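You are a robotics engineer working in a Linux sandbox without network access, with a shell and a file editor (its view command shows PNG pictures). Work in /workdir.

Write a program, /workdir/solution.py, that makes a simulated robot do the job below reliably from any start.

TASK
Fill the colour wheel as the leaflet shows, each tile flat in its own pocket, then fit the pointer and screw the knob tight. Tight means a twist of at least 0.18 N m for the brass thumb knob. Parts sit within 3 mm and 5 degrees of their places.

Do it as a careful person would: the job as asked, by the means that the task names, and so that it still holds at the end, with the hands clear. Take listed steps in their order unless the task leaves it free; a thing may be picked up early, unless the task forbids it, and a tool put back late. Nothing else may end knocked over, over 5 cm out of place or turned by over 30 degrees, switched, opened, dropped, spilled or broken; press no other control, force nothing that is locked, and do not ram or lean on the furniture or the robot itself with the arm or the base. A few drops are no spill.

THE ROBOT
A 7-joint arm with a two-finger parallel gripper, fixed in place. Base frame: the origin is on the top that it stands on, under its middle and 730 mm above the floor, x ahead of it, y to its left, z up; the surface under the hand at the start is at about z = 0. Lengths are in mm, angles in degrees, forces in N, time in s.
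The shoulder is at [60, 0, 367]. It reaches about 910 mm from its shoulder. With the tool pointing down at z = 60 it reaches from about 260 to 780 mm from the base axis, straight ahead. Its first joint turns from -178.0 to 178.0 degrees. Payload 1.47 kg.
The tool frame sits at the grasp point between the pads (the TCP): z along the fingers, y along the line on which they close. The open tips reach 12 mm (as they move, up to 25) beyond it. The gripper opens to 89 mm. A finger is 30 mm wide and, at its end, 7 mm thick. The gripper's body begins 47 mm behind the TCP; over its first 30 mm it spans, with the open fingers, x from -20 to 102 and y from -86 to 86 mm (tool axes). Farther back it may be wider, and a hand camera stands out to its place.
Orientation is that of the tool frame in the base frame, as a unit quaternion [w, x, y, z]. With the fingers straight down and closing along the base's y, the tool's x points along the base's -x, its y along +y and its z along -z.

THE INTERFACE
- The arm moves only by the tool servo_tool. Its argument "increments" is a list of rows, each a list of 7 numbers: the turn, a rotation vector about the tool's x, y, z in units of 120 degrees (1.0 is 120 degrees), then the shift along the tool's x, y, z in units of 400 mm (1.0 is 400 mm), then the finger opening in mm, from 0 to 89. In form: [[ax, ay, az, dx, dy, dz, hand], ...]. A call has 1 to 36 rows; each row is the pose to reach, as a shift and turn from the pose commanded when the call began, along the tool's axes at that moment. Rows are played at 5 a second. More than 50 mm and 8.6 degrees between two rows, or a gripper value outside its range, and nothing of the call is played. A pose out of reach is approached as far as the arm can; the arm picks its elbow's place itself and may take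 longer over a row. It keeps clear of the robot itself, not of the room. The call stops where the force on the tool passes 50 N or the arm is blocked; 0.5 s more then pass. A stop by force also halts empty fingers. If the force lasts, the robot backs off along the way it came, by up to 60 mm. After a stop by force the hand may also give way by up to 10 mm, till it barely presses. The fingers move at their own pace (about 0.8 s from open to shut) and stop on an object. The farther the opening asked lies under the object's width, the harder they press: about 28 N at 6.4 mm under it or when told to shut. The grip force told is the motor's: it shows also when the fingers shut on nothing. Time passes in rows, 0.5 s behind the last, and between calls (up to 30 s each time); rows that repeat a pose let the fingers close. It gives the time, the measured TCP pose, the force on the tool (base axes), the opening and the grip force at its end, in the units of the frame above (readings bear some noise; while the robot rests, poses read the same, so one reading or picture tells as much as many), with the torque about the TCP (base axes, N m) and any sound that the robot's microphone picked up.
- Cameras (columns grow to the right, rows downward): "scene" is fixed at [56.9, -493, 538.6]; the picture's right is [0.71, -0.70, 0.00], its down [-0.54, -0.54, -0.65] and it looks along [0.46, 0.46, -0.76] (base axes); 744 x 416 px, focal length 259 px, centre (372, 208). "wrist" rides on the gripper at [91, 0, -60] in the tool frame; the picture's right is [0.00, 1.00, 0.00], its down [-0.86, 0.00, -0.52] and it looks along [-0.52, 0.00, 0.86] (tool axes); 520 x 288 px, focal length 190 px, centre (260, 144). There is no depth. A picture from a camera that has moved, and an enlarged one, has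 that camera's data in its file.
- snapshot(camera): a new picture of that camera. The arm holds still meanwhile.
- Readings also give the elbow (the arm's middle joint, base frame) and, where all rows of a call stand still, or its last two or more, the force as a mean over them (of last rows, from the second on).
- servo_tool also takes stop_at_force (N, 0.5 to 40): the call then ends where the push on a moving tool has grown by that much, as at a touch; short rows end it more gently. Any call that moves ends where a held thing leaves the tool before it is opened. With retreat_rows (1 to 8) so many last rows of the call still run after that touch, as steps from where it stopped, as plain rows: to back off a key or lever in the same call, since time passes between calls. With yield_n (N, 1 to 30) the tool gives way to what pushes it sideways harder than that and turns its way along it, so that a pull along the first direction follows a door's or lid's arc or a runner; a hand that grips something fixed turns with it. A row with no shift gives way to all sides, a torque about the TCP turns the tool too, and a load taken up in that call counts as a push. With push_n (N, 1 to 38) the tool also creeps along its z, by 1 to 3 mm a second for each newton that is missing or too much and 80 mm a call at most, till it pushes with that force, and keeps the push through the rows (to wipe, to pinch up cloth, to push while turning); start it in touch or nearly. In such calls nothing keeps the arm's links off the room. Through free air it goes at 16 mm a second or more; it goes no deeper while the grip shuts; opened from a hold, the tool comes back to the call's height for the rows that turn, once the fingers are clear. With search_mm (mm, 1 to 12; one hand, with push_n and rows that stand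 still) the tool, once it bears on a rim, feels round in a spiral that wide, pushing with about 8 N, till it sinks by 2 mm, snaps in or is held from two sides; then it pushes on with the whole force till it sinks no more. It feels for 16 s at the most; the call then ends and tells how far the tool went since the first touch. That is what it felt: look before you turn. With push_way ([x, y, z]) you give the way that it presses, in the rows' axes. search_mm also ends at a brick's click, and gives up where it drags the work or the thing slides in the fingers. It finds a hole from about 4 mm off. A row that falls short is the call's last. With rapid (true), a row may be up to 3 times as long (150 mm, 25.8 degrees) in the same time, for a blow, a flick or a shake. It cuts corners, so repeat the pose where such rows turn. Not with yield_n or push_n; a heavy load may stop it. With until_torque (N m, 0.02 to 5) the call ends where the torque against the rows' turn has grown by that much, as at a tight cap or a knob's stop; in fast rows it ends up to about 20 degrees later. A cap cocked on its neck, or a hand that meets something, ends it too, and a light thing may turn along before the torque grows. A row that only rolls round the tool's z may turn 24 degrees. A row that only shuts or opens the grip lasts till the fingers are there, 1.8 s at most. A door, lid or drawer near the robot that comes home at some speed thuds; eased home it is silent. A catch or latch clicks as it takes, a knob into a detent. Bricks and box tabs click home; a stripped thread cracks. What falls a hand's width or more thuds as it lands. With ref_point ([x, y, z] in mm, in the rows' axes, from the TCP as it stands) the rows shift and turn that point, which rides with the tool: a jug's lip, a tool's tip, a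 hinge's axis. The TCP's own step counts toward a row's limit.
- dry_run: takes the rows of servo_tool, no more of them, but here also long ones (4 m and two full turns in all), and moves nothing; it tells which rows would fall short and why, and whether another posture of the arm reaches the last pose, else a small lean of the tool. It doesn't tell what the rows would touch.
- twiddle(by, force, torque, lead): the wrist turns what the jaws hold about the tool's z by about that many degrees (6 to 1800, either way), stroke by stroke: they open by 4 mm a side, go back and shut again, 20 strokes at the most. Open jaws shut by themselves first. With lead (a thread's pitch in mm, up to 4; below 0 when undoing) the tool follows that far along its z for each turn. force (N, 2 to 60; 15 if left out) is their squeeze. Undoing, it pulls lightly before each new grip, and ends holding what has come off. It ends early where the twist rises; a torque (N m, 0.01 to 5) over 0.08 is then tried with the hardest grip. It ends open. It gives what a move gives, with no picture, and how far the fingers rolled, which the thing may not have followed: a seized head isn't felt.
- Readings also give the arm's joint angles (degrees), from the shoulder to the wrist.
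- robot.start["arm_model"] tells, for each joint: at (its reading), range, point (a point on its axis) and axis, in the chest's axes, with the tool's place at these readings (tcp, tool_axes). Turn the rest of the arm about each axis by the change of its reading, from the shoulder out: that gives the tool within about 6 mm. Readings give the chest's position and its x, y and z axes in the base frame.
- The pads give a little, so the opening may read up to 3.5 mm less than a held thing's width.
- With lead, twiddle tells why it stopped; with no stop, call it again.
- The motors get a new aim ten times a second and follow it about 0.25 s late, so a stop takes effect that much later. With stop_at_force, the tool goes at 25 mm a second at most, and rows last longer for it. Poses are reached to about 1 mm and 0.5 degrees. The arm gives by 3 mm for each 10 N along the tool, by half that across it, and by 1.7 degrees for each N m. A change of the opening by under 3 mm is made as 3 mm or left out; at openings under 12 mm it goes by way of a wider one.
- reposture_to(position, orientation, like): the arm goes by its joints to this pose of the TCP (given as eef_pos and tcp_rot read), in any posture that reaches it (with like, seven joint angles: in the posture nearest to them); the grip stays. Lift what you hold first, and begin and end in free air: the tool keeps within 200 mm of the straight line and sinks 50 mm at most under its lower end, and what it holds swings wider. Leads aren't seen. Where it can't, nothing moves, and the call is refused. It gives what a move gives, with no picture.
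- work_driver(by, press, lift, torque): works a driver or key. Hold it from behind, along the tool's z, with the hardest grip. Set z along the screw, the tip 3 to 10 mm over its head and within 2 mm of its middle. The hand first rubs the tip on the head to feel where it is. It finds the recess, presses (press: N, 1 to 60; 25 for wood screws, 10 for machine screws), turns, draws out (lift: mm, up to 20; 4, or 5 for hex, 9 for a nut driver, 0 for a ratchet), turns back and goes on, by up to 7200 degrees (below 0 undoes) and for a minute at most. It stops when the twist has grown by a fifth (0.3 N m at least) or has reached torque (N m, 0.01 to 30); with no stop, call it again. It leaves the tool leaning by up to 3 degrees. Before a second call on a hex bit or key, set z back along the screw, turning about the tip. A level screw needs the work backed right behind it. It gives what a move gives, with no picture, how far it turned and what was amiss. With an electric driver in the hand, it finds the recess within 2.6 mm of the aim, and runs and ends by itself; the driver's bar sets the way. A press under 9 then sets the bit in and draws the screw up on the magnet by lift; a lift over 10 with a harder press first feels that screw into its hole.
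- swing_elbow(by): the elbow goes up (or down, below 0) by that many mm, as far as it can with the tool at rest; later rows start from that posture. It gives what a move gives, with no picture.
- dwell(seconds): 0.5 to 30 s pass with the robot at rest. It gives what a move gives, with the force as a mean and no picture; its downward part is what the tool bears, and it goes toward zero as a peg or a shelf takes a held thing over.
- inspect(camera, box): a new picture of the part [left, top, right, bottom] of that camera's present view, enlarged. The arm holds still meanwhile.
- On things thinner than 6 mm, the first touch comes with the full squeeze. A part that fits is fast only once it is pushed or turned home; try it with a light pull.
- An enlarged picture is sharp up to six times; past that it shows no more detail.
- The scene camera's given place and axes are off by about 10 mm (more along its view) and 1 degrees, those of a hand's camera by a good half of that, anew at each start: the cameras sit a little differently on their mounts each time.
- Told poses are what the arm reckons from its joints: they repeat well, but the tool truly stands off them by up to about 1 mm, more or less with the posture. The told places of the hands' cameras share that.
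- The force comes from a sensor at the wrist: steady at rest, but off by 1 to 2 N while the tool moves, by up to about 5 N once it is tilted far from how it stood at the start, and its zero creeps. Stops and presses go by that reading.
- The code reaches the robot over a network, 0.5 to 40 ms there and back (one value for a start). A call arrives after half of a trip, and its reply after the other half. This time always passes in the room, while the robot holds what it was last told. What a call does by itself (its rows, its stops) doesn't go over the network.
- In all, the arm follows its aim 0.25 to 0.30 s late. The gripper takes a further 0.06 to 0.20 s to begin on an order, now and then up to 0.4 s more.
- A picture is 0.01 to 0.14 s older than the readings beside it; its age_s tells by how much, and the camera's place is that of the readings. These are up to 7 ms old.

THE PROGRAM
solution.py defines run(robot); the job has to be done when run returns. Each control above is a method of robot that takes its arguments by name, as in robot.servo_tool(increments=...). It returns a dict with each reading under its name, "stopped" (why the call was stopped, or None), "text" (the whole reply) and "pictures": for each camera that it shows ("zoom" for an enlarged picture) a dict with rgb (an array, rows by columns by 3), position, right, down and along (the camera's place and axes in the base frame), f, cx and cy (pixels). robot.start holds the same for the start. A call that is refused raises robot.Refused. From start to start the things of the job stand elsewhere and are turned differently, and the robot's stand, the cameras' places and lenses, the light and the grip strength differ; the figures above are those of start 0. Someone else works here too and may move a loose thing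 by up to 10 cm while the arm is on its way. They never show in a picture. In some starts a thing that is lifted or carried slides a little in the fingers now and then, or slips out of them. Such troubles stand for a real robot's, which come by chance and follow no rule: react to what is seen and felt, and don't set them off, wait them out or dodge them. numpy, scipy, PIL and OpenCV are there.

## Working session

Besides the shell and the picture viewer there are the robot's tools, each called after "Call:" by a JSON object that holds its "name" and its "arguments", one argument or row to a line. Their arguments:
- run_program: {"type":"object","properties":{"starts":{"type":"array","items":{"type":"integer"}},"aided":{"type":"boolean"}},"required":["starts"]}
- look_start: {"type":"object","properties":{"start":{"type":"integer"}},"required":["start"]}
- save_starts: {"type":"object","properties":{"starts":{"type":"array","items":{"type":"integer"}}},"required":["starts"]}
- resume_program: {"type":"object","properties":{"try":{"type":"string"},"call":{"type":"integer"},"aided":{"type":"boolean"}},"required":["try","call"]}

Start 0 reads:
time_s: 0.0
eef_pos: [377.2, -310.2, 339.4]
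tcp_rot: [0.0, 0.0, 1.0, 0.0]
wrist_force: [0.0, 0.0, 0.0]
wrist_torque: [0.0, 0.0, 0.0]
opening: 88.8
grasp_force: 0.0
joint angles: [-49.2, -5.3, 4.7, 120.7, 0.5, 64.6, 135.2]
elbow: [79.8, -16.1, 663.9]
chest position: [-0.1, -0.0, 367.1]
chest axes: [[1.0, 0.0, 0.0], [0.0, 1.0, 0.0], [0.0, 0.0, 1.0]]
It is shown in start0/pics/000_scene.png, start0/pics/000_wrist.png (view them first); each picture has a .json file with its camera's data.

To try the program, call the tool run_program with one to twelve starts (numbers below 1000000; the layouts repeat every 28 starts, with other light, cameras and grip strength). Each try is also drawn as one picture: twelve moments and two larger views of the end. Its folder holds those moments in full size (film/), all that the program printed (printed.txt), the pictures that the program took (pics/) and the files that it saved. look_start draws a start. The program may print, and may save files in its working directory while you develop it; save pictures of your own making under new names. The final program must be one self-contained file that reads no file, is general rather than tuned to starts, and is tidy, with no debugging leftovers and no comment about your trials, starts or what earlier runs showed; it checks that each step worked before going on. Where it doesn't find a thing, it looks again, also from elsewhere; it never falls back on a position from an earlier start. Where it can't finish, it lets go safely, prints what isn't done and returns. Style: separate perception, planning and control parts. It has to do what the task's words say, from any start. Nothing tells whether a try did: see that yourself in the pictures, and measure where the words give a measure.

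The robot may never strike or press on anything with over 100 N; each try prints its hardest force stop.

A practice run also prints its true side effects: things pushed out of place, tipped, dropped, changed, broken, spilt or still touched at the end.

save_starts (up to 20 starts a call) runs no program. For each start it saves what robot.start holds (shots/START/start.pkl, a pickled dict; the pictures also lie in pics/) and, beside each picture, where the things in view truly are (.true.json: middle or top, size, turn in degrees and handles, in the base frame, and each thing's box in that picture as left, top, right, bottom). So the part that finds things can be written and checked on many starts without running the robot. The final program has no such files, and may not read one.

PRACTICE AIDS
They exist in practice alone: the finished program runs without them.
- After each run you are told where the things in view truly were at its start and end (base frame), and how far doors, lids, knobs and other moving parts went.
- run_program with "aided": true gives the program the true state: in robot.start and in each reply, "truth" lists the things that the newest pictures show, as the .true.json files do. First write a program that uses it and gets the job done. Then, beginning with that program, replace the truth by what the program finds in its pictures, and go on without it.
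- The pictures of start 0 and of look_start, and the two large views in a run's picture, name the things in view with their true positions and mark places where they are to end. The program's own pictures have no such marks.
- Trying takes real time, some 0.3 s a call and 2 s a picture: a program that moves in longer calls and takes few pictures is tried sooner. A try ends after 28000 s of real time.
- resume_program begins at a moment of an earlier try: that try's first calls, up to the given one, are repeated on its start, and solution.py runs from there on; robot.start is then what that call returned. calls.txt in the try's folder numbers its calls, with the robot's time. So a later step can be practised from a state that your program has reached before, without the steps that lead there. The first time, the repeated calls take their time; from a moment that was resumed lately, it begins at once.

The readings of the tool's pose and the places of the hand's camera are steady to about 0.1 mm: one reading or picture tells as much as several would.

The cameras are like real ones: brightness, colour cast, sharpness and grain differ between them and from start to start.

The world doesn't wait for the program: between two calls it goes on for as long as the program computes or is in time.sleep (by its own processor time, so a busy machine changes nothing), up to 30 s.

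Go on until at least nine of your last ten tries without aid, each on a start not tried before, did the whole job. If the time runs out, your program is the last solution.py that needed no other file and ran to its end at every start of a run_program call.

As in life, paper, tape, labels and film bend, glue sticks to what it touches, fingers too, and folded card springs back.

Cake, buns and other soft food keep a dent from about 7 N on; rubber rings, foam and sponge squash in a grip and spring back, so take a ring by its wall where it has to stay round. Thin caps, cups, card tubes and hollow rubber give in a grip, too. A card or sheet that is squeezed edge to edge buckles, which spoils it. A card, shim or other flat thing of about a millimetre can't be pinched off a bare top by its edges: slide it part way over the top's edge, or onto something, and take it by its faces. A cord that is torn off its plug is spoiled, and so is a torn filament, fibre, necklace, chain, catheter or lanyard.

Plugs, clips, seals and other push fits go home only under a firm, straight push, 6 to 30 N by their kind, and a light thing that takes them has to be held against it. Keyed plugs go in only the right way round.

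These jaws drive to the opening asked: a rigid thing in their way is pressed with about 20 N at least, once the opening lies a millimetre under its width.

```bash
cd /workdir; ls -laR . | head -50; cat start0/pics/*.json; nproc; free -g; python3 -c "import cv2, scipy, numpy; print(cv2.__version__, scipy.__version__, numpy.__version__)"; python3 --version
```

```text
.:
total 16
drwxr-xr-x  4 agent agent 4096 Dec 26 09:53 .
drwxr-xr-x 22 root  root  4096 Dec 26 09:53 ..
drwxr-xr-x  2 agent agent 4096 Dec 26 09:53 pics
drwxr-xr-x  3 agent agent 4096 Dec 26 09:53 start0

./pics:
total 8
drwxr-xr-x 2 agent agent 4096 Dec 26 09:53 .
drwxr-xr-x 4 agent agent 4096 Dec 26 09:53 ..

./start0:
total 12
drwxr-xr-x 3 agent agent 4096 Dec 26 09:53 .
drwxr-xr-x 4 agent agent 4096 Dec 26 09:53 ..
drwxr-xr-x 2 agent agent 4096 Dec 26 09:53 pics

./start0/pics:
total 660
drwxr-xr-x 2 agent agent   4096 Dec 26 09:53 .
drwxr-xr-x 3 agent agent   4096 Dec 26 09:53 ..
-rw-r--r-- 1 agent agent    195 Jan  1  1970 000_scene.json
-rw-r--r-- 1 agent agent 414382 Jan  1  1970 000_scene.png
-rw-r--r-- 1 agent agent    189 Jan  1  1970 000_wrist.json
-rw-r--r-- 1 agent agent 238106 Jan  1  1970 000_wrist.png
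{"position": [56.9, -493.0, 538.6], "right": [0.7096, -0.7046, 0.0], "down": [-0.5364, -0.5402, -0.6484], "along": [0.4569, 0.4601, -0.7613], "f": 258.9, "cx": 372.0, "cy": 208.0, "age_s": 0.027}{"position": [285.8, -311.1, 399.1], "right": [0.0009, 1.0, 0.0009], "down": [0.856, -0.0011, 0.517], "along": [0.517, 0.0003, -0.856], "f": 190.4, "cx": 260.0, "cy": 144.0, "age_s": 0.035}2
               total        used        free      shared  buff/cache   available
Mem:               3           0           3           0           0           3
Swap:              0           0           0
4.12.0 1.16.1 2.3.5
Python 3.13.15
```

View /workdir/start0/pics/000_scene.png

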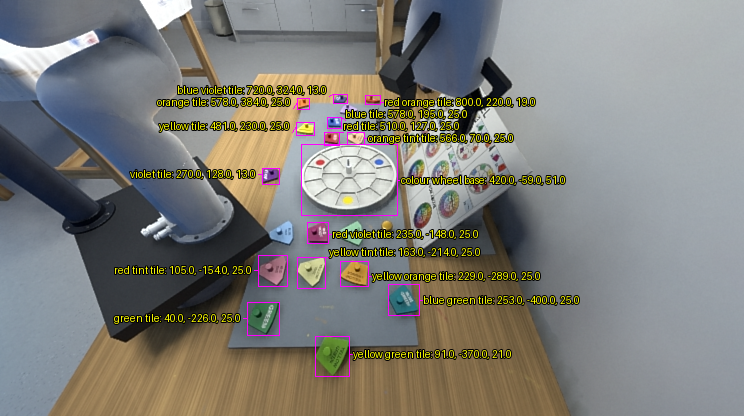

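View /workdir/start0/pics/000_wrist.png

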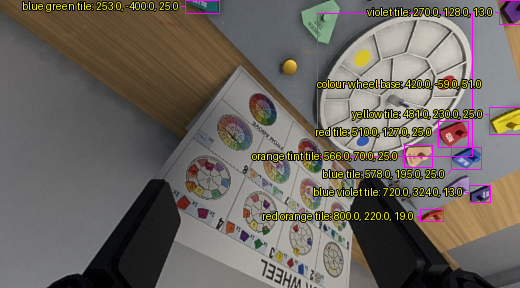

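Call:
{"name": "save_starts", "arguments": {
  "starts": [0,1,2,3,4,5,6,7,8,9,10,11,12,13]
}}

```text
shots/0: start.pkl, pics/000_scene.true.json, pics/000_wrist.true.json
shots/1: start.pkl, pics/000_scene.true.json, pics/000_wrist.true.json
shots/2: start.pkl, pics/000_scene.true.json, pics/000_wrist.true.json
shots/3: start.pkl, pics/000_scene.true.json, pics/000_wrist.true.json
shots/4: start.pkl, pics/000_scene.true.json, pics/000_wrist.true.json
shots/5: start.pkl, pics/000_scene.true.json, pics/000_wrist.true.json
shots/6: start.pkl, pics/000_scene.true.json, pics/000_wrist.true.json
shots/7: start.pkl, pics/000_scene.true.json, pics/000_wrist.true.json
shots/8: start.pkl, pics/000_scene.true.json, pics/000_wrist.true.json
shots/9: start.pkl, pics/000_scene.true.json, pics/000_wrist.true.json
shots/10: start.pkl, pics/000_scene.true.json, pics/000_wrist.true.json
shots/11: start.pkl, pics/000_scene.true.json, pics/000_wrist.true.json
shots/12: start.pkl, pics/000_scene.true.json, pics/000_wrist.true.json
shots/13: start.pkl, pics/000_scene.true.json, pics/000_wrist.true.json
```

Call:
{"name": "look_start", "arguments": {
  "start": 1
}}

```text
time_s: 0.0
eef_pos: [443.0, -136.1, 333.2]
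tcp_rot: [0.002, 0.0, 1.0, 0.001]
wrist_force: [0.0, 0.0, 0.0]
wrist_torque: [0.0, 0.0, 0.0]
opening: 88.7
grasp_force: 0.1
joint angles: [-106.1, -49.0, 67.3, 125.4, 45.0, 81.8, 123.4]
elbow: [164.2, 186.1, 574.0]
chest position: [-0.2, 0.1, 366.9]
chest axes: [[1.0, 0.0004, 0.0], [-0.0004, 1.0, 0.0], [0.0, 0.0, 1.0]]
pictures: runs/002_start1/pics/000_scene.png, runs/002_start1/pics/000_wrist.png
```

```bash
cd /workdir; ls -R shots/0 runs; python3 -c "
import json,pickle
for c in ['scene','wrist']:
    d=json.load(open(f'shots/0/pics/000_{c}.true.json'))
    print(type(d))
    if isinstance(d,dict):
        for k,v in d.items(): print(k,v)
    else:
        for v in d: print(v)
s=pickle.load(open('shots/0/start.pkl','rb'))
for k,v in s.items():
    if k!='pictures': print(k,v)
    else:
        for c,p in v.items(): print(c,{a:(b if a!='rgb' else b.shape) for a,b in p.items()})
"
```

```text
runs:
002_start1

runs/002_start1:
pics

runs/002_start1/pics:
000_scene.json
000_scene.png
000_wrist.json
000_wrist.png

shots/0:
pics
start.pkl

shots/0/pics:
000_scene.json
000_scene.png
000_scene.true.json
000_wrist.json
000_wrist.png
000_wrist.true.json
<class 'dict'>
time_s 0.0
things [{'name': 'colour wheel base', 'centre': [420.0, -59.0, 51.0], 'size': [270.0, 270.0, 77.0], 'yaw': 136.0, 'tilt': 0, 'foot_top_z': [12.0, 89.0], 'box': [301, 144, 397, 215]}, {'name': 'yellow tile', 'centre': [481.0, 230.0, 25.0], 'size': [61.0, 47.0, 25.0], 'yaw': 122.0, 'tilt': 0, 'foot_top_z': [12.0, 37.0], 'box': [296, 122, 314, 135]}, {'name': 'yellow orange tile', 'centre': [229.0, -289.0, 25.0], 'size': [61.0, 47.0, 25.0], 'yaw': 115.0, 'tilt': 0, 'foot_top_z': [12.0, 37.0], 'box': [340, 261, 368, 286]}, {'name': 'orange tile', 'centre': [578.0, 384.0, 25.0], 'size': [61.0, 47.0, 25.0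], 'yaw': 56.0, 'tilt': 0, 'foot_top_z': [12.0, 37.0], 'box': [297, 98, 309, 109]}, {'name': 'red orange tile', 'centre': [800.0, 220.0, 19.0], 'size': [61.0, 47.0, 25.0], 'yaw': -69.0, 'tilt': 16, 'foot_top_z': [-1.0, 38.0], 'box': [365, 95, 380, 104]}, {'name': 'red tile', 'centre': [510.0, 127.0, 25.0], 'size': [61.0, 47.0, 25.0], 'yaw': -134.0, 'tilt': 0, 'foot_top_z': [12.0, 37.0], 'box': [324, 132, 339, 145]}, {'name': 'red violet tile', 'centre': [235.0, -148.0, 25.0], 'size': [61.0, 47.0, 25.0], 'yaw': -121.0, 'tilt': 0, 'foot_top_z': [12.0, 37.0], 'box': [307, 222, 328, 243]}, {'name': 'violet tile', 'centre': [270.0, 128.0, 13.0], 'size': [61.0, 47.0, 25.0], 'yaw': 56.0, 'tilt': 0, 'foot_top_z': [0.0, 25.0], 'box': [262, 168, 279, 184]}, {'name': 'blue violet tile', 'centre': [720.0, 324.0, 13.0], 'size': [61.0, 47.0, 25.0], 'yaw': 28.0, 'tilt': 0, 'foot_top_z': [0.0, 25.0], 'box': [333, 94, 347, 103]}, {'name': 'blue tile', 'centre': [578.0, 195.0, 25.0], 'size': [61.0, 47.0, 25.0], 'yaw': -121.0, 'tilt': 0, 'foot_top_z': [12.0, 37.0], 'box': [327, 117, 341, 128]}, {'name': 'blue green tile', 'centre': [253.0, -400.0, 25.0], 'size': [61.0, 47.0, 25.0], 'yaw': -111.0, 'tilt': 0, 'foot_top_z': [12.0, 37.0], 'box': [388, 284, 419, 315]}, {'name': 'green tile', 'centre': [40.0, -226.0, 25.0], 'size': [61.0, 47.0, 25.0], 'yaw': -145.0, 'tilt': 0, 'foot_top_z': [12.0, 37.0], 'box': [247, 302, 279, 335]}, {'name': 'yellow green tile', 'centre': [91.0, -370.0, 21.0], 'size': [61.0, 47.0, 25.0], 'yaw': -162.0, 'tilt': 16, 'foot_top_z': [-1.0, 44.0], 'box': [315, 336, 349, 376]}, {'name': 'yellow tint tile', 'centre': [163.0, -214.0, 25.0], 'size': [71.0, 54.0, 25.0], 'yaw': -148.0, 'tilt': 0, 'foot_top_z': [12.0, 37.0], 'box': [297, 257, 325, 288]}, {'name': 'orange tint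 tile', 'centre': [566.0, 70.0, 25.0], 'size': [71.0, 54.0, 25.0], 'yaw': -148.0, 'tilt': 0, 'foot_top_z': [12.0, 37.0], 'box': [347, 132, 364, 144]}, {'name': 'red tint tile', 'centre': [105.0, -154.0, 25.0], 'size': [71.0, 54.0, 25.0], 'yaw': -135.0, 'tilt': 0, 'foot_top_z': [12.0, 37.0], 'box': [258, 255, 287, 286]}]
<class 'dict'>
time_s 0.0
things [{'name': 'colour wheel base', 'centre': [420.0, -59.0, 51.0], 'size': [270.0, 270.0, 77.0], 'yaw': 136.0, 'tilt': 0, 'foot_top_z': [12.0, 89.0], 'box': [317, 13, 472, 156]}, {'name': 'yellow tile', 'centre': [481.0, 230.0, 25.0], 'size': [61.0, 47.0, 25.0], 'yaw': 122.0, 'tilt': 0, 'foot_top_z': [12.0, 37.0], 'box': [489, 107, 520, 134]}, {'name': 'yellow orange tile', 'centre': [229.0, -289.0, 25.0], 'size': [61.0, 47.0, 25.0], 'yaw': 115.0, 'tilt': 0, 'foot_top_z': [12.0, 37.0]}, {'name': 'orange tile', 'centre': [578.0, 384.0, 25.0], 'size': [61.0, 47.0, 25.0], 'yaw': 56.0, 'tilt': 0, 'foot_top_z': [12.0, 37.0]}, {'name': 'red orange tile', 'centre': [800.0, 220.0, 19.0], 'size': [61.0, 47.0, 25.0], 'yaw': -69.0, 'tilt': 16, 'foot_top_z': [-1.0, 38.0], 'box': [420, 209, 443, 221]}, {'name': 'red tile', 'centre': [510.0, 127.0, 25.0], 'size': [61.0, 47.0, 25.0], 'yaw': -134.0, 'tilt': 0, 'foot_top_z': [12.0, 37.0], 'box': [438, 121, 468, 147]}, {'name': 'red violet tile', 'centre': [235.0, -148.0, 25.0], 'size': [61.0, 47.0, 25.0], 'yaw': -121.0, 'tilt': 0, 'foot_top_z': [12.0, 37.0]}, {'name': 'violet tile', 'centre': [270.0, 128.0, 13.0], 'size': [61.0, 47.0, 25.0], 'yaw': 56.0, 'tilt': 0, 'foot_top_z': [0.0, 25.0], 'box': [499, 0, 520, 24]}, {'name': 'blue violet tile', 'centre': [720.0, 324.0, 13.0], 'size': [61.0, 47.0, 25.0], 'yaw': 28.0, 'tilt': 0, 'foot_top_z': [0.0, 25.0], 'box': [469, 185, 490, 202]}, {'name':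 'blue tile', 'centre': [578.0, 195.0, 25.0], 'size': [61.0, 47.0, 25.0], 'yaw': -121.0, 'tilt': 0, 'foot_top_z': [12.0, 37.0], 'box': [451, 147, 481, 169]}, {'name': 'blue green tile', 'centre': [253.0, -400.0, 25.0], 'size': [61.0, 47.0, 25.0], 'yaw': -111.0, 'tilt': 0, 'foot_top_z': [12.0, 37.0], 'box': [185, 0, 219, 13]}, {'name': 'green tile', 'centre': [40.0, -226.0, 25.0], 'size': [61.0, 47.0, 25.0], 'yaw': -145.0, 'tilt': 0, 'foot_top_z': [12.0, 37.0]}, {'name': 'yellow green tile', 'centre': [91.0, -370.0, 21.0], 'size': [61.0, 47.0, 25.0], 'yaw': -162.0, 'tilt': 16, 'foot_top_z': [-1.0, 44.0]}, {'name': 'yellow tint tile', 'centre': [163.0, -214.0, 25.0], 'size': [71.0, 54.0, 25.0], 'yaw': -148.0, 'tilt': 0, 'foot_top_z': [12.0, 37.0]}, {'name': 'orange tint tile', 'centre': [566.0, 70.0, 25.0], 'size': [71.0, 54.0, 25.0], 'yaw': -148.0, 'tilt': 0, 'foot_top_z': [12.0, 37.0], 'box': [404, 145, 432, 167]}, {'name': 'red tint tile', 'centre': [105.0, -154.0, 25.0], 'size': [71.0, 54.0, 25.0], 'yaw': -135.0, 'tilt': 0, 'foot_top_z': [12.0, 37.0]}]
stopped None
text time_s: 0.0
eef_pos: [377.2, -310.2, 339.4]
tcp_rot: [0.0, 0.0, 1.0, 0.0]
wrist_force: [0.0, 0.0, 0.0]
wrist_torque: [0.0, 0.0, 0.0]
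opening: 88.8
grasp_force: 0.0
joint angles: [-49.2, -5.3, 4.7, 120.7, 0.5, 64.6, 135.2]
elbow: [79.8, -16.1, 663.9]
chest position: [-0.1, -0.0, 367.1]
chest axes: [[1.0, 0.0, 0.0], [0.0, 1.0, 0.0], [0.0, 0.0, 1.0]]
time_s 0.0
eef_pos [377.2, -310.2, 339.4]
tcp_rot [0.0, 0.0, 1.0, 0.0]
wrist_force [0.0, 0.0, 0.0]
wrist_torque [0.0, 0.0, 0.0]
opening 88.8
grasp_force 0.0
joint angles [-49.2, -5.3, 4.7, 120.7, 0.5, 64.6, 135.2]
elbow [79.8, -16.1, 663.9]
chest position [-0.1, -0.0, 367.1]
chest axes [[1.0, 0.0, 0.0], [0.0, 1.0, 0.0], [0.0, 0.0, 1.0]]
scene {'position': array([  56.9, -493. ,  538.6]), 'right': array([ 0.7096, -0.7046,  0.    ]), 'down': array([-0.5364, -0.5402, -0.6484]), 'along': array([ 0.4569,  0.4601, -0.7613]), 'f': 258.9, 'cx': 372.0, 'cy': 208.0, 'age_s': 0.027, 'rgb': (416, 744, 3)}
wrist {'position': array([ 285.8, -311.1,  399.1]), 'right': array([9.e-04, 1.e+00, 9.e-04]), 'down': array([ 0.856 , -0.0011,  0.517 ]), 'along': array([ 5.17e-01,  3.00e-04, -8.56e-01]), 'f': 190.4, 'cx': 260.0, 'cy': 144.0, 'age_s': 0.035, 'rgb': (288, 520, 3)}
arm_model {'at': [-49.2, -5.27, 4.69, 120.71, 0.48, 64.58, 135.22], 'range': [[-175.0, 175.0], [-116.0, 118.0], [-175.0, 175.0], [-3.0, 181.0], [-175.0, 175.0], [-95.0, 178.0], [-175.0, 175.0]], 'point': [[60.0, 0.0, 0.0], [60.0, 0.0, 0.0], [42.4, 20.4, 291.8], [79.7, -16.3, 296.6], [323.5, -256.9, 219.3], [323.5, -256.9, 219.3], [377.4, -310.4, 122.3]], 'axis': [[0.0, 0.0, 1.0], [0.757, 0.6534, 0.0], [-0.06, 0.0695, 0.9958], [0.7013, 0.7128, -0.0075], [0.6413, -0.6355, -0.4299], [0.7039, 0.7103, 0.0], [-0.0005, 0.0005, -1.0]], 'slides': [False, False, False, False, False, False, False], 'tcp': [377.3, -310.3, -27.5], 'tool_axes': [[-1.0, -0.0006, 0.0005], [-0.0006, 1.0, 0.0006], [-0.0005, 0.0005, -1.0]]}
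```

View /workdir/runs/002_start1/pics/000_scene.png

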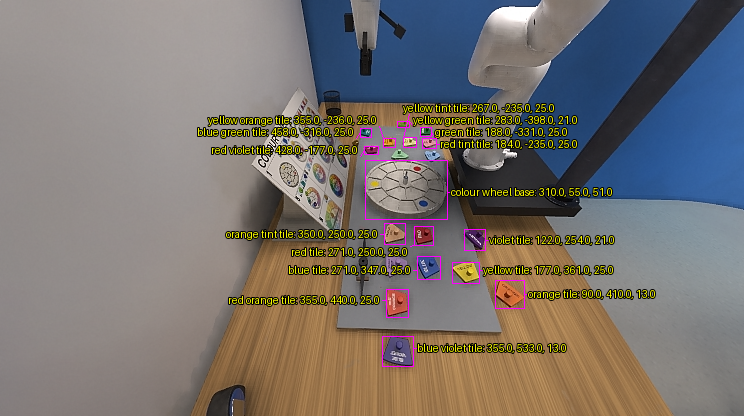

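View /workdir/runs/002_start1/pics/000_wrist.png

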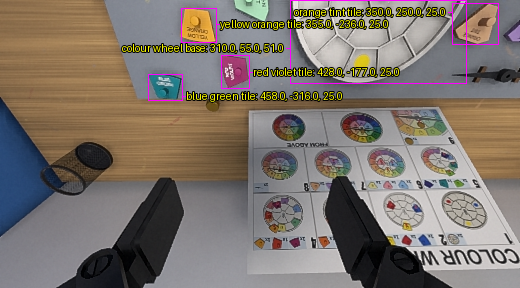

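Call:
{"name": "save_starts", "arguments": {
  "starts": [14,15,16,17,18,19,20,21,22,23,24,25,26,27]
}}

```text
shots/14: start.pkl, pics/000_scene.true.json, pics/000_wrist.true.json
shots/15: start.pkl, pics/000_scene.true.json, pics/000_wrist.true.json
shots/16: start.pkl, pics/000_scene.true.json, pics/000_wrist.true.json
shots/17: start.pkl, pics/000_scene.true.json, pics/000_wrist.true.json
shots/18: start.pkl, pics/000_scene.true.json, pics/000_wrist.true.json
shots/19: start.pkl, pics/000_scene.true.json, pics/000_wrist.true.json
shots/20: start.pkl, pics/000_scene.true.json, pics/000_wrist.true.json
shots/21: start.pkl, pics/000_scene.true.json, pics/000_wrist.true.json
shots/22: start.pkl, pics/000_scene.true.json, pics/000_wrist.true.json
shots/23: start.pkl, pics/000_scene.true.json, pics/000_wrist.true.json
shots/24: start.pkl, pics/000_scene.true.json, pics/000_wrist.true.json
shots/25: start.pkl, pics/000_scene.true.json, pics/000_wrist.true.json
shots/26: start.pkl, pics/000_scene.true.json, pics/000_wrist.true.json
shots/27: start.pkl, pics/000_scene.true.json, pics/000_wrist.true.json
```

```bash
cd /workdir; mkdir -p dev; cat > dev/mont.py <<'E'
import pickle,cv2,numpy as np
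for k in range(0,28,6):
    ims=[]
    for s in range(k,k+6):
        try:
            im=pickle.load(open(f'shots/{s}/start.pkl','rb'))['pictures']['scene']['rgb'].copy()
        except Exception: im=np.zeros((416,744,3),np.uint8)
        cv2.putText(im,str(s),(5,25),0,0.8,(255,0,0),2)
        ims.append(im)
    m=np.vstack([np.hstack(ims[i:i+2]) for i in (0,2,4)])
    cv2.imwrite(f'dev/m{k}.png',m[...,::-1])
E
python3 dev/mont.py
python3 -c "
import json,pickle,numpy as np
for s in range(28):
    d=json.load(open(f'shots/{s}/pics/000_scene.true.json'))
    st=pickle.load(open(f'shots/{s}/start.pkl','rb'))
    b=d['things'][0]
    p=st['pictures']
    print(s,b['name'],b['centre'],b['yaw'],b['foot_top_z'],'eef',st['eef_pos'],'cam',p['scene']['position'],p['scene']['f'],p['wrist']['f'], len(d['things']))
"
```

```text
0 colour wheel base [420.0, -59.0, 51.0] 136.0 [12.0, 89.0] eef [377.2, -310.2, 339.4] cam [  56.9 -493.   538.6] 258.9 190.4 16
1 colour wheel base [310.0, 55.0, 51.0] -90.0 [12.0, 89.0] eef [443.0, -136.1, 333.2] cam [400.4 639.6 539.1] 231.1 190.4 16
2 colour wheel base [400.0, -39.0, 51.0] -135.0 [12.0, 89.0] eef [476.7, 33.5, 348.9] cam [  57.1 -493.9  698.2] 267.7 190.4 16
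3 colour wheel base [310.0, 255.0, 51.0] -90.0 [12.0, 89.0] eef [452.5, 96.7, 351.1] cam [226.5 497.5 696.7] 226.1 190.4 16
4 colour wheel base [356.0, 237.0, 51.0] 89.0 [12.0, 89.0] eef [263.1, 325.9, 351.5] cam [ 54.2 498.  535.6] 223.1 190.4 16
5 colour wheel base [315.0, 271.0, 51.0] -90.0 [12.0, 89.0] eef [453.4, 93.3, 276.5] cam [223.1 496.6 695.6] 246.0 190.4 16
6 colour wheel base [310.0, 255.0, 51.0] -90.0 [12.0, 89.0] eef [30.0, 474.0, 323.3] cam [220.6 644.9 535.9] 223.1 190.4 16
7 colour wheel base [400.0, -39.0, 51.0] -135.0 [12.0, 89.0] eef [449.9, -111.4, 291.7] cam [  50.9 -489.7  539. ] 223.1 190.4 16
8 colour wheel base [358.0, -78.0, 51.0] -135.0 [12.0, 89.0] eef [399.3, 166.1, 312.1] cam [  56.7 -494.8  697.6] 268.6 190.4 16
9 colour wheel base [470.0, 32.0, 51.0] -135.0 [12.0, 89.0] eef [459.5, -55.8, 301.8] cam [402.9 490.9 538.3] 245.8 190.4 16
10 colour wheel base [310.0, 255.0, 51.0] -90.0 [12.0, 89.0] eef [192.1, 342.8, 262.2] cam [404.7 645.1 696.5] 223.1 190.4 16
11 colour wheel base [310.0, 155.0, 51.0] -90.0 [12.0, 89.0] eef [170.6, 489.6, 284.9] cam [401.5 643.2 696.7] 310.4 190.4 16
12 colour wheel base [310.0, 255.0, 51.0] -90.0 [12.0, 89.0] eef [477.3, 238.8, 259.7] cam [225.  644.4 536.9] 223.1 190.4 16
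13 colour wheel base [470.0, 32.0, 51.0] -135.0 [12.0, 89.0] eef [387.1, 58.6, 353.9] cam [ 225.1 -491.   539. ] 231.7 190.4 16
14 colour wheel base [404.0, -41.0, 51.0] -135.0 [12.0, 89.0] eef [424.4, 324.5, 324.7] cam [ 217.2 -490.8  698.4] 264.0 190.4 16
15 colour wheel base [435.0, -4.0, 51.0] -135.0 [12.0, 89.0] eef [394.6, -267.9, 275.2] cam [403.2 491.8 697.8] 325.3 190.4 16
16 colour wheel base [310.0, 255.0, 51.0] -90.0 [12.0, 89.0] eef [477.0, 209.3, 256.5] cam [ 58.8 499.6 697.8] 250.2 190.4 16
17 colour wheel base [364.0, -83.0, 51.0] -135.0 [12.0, 89.0] eef [454.5, 280.0, 317.7] cam [ 219.9 -491.7  537.3] 223.1 190.4 16
18 colour wheel base [470.0, 32.0, 51.0] -135.0 [12.0, 89.0] eef [453.8, 92.3, 311.3] cam [226.8 492.2 699.1] 311.8 190.4 16
19 colour wheel base [310.0, 255.0, 51.0] -90.0 [12.0, 89.0] eef [163.6, 323.0, 319.5] cam [226.5 645.6 537.1] 223.1 190.4 16
20 colour wheel base [310.0, -345.0, 51.0] -90.0 [12.0, 89.0] eef [462.1, -23.3, 293.7] cam [ 218.  -644.1  536.3] 223.1 190.4 16
21 colour wheel base [305.0, 259.0, 51.0] -90.0 [12.0, 89.0] eef [405.9, 329.4, 297.4] cam [ 58.  501.3 697.3] 260.6 190.4 16
22 colour wheel base [400.0, -39.0, 51.0] -135.0 [12.0, 89.0] eef [389.7, -249.6, 350.5] cam [  58.  -492.6  539.5] 284.5 190.4 16
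23 colour wheel base [310.0, 255.0, 51.0] -90.0 [12.0, 89.0] eef [191.7, 398.4, 344.5] cam [397.1 497.5 535.4] 223.1 190.4 16
24 colour wheel base [310.0, 255.0, 51.0] -90.0 [12.0, 89.0] eef [448.6, 78.6, 295.7] cam [392.  644.6 538.6] 223.1 190.4 16
25 colour wheel base [310.0, 255.0, 51.0] -90.0 [12.0, 89.0] eef [456.2, 278.2, 301.2] cam [218.9 500.3 535. ] 223.1 190.4 16
26 colour wheel base [400.0, -39.0, 51.0] -135.0 [12.0, 89.0] eef [475.3, -242.1, 306.6] cam [  51.3 -488.6  540.2] 223.1 190.4 16
27 colour wheel base [470.0, 32.0, 51.0] -135.0 [12.0, 89.0] eef [411.7, -163.2, 349.9] cam [401.2 491.1 697.9] 282.8 190.4 16
```

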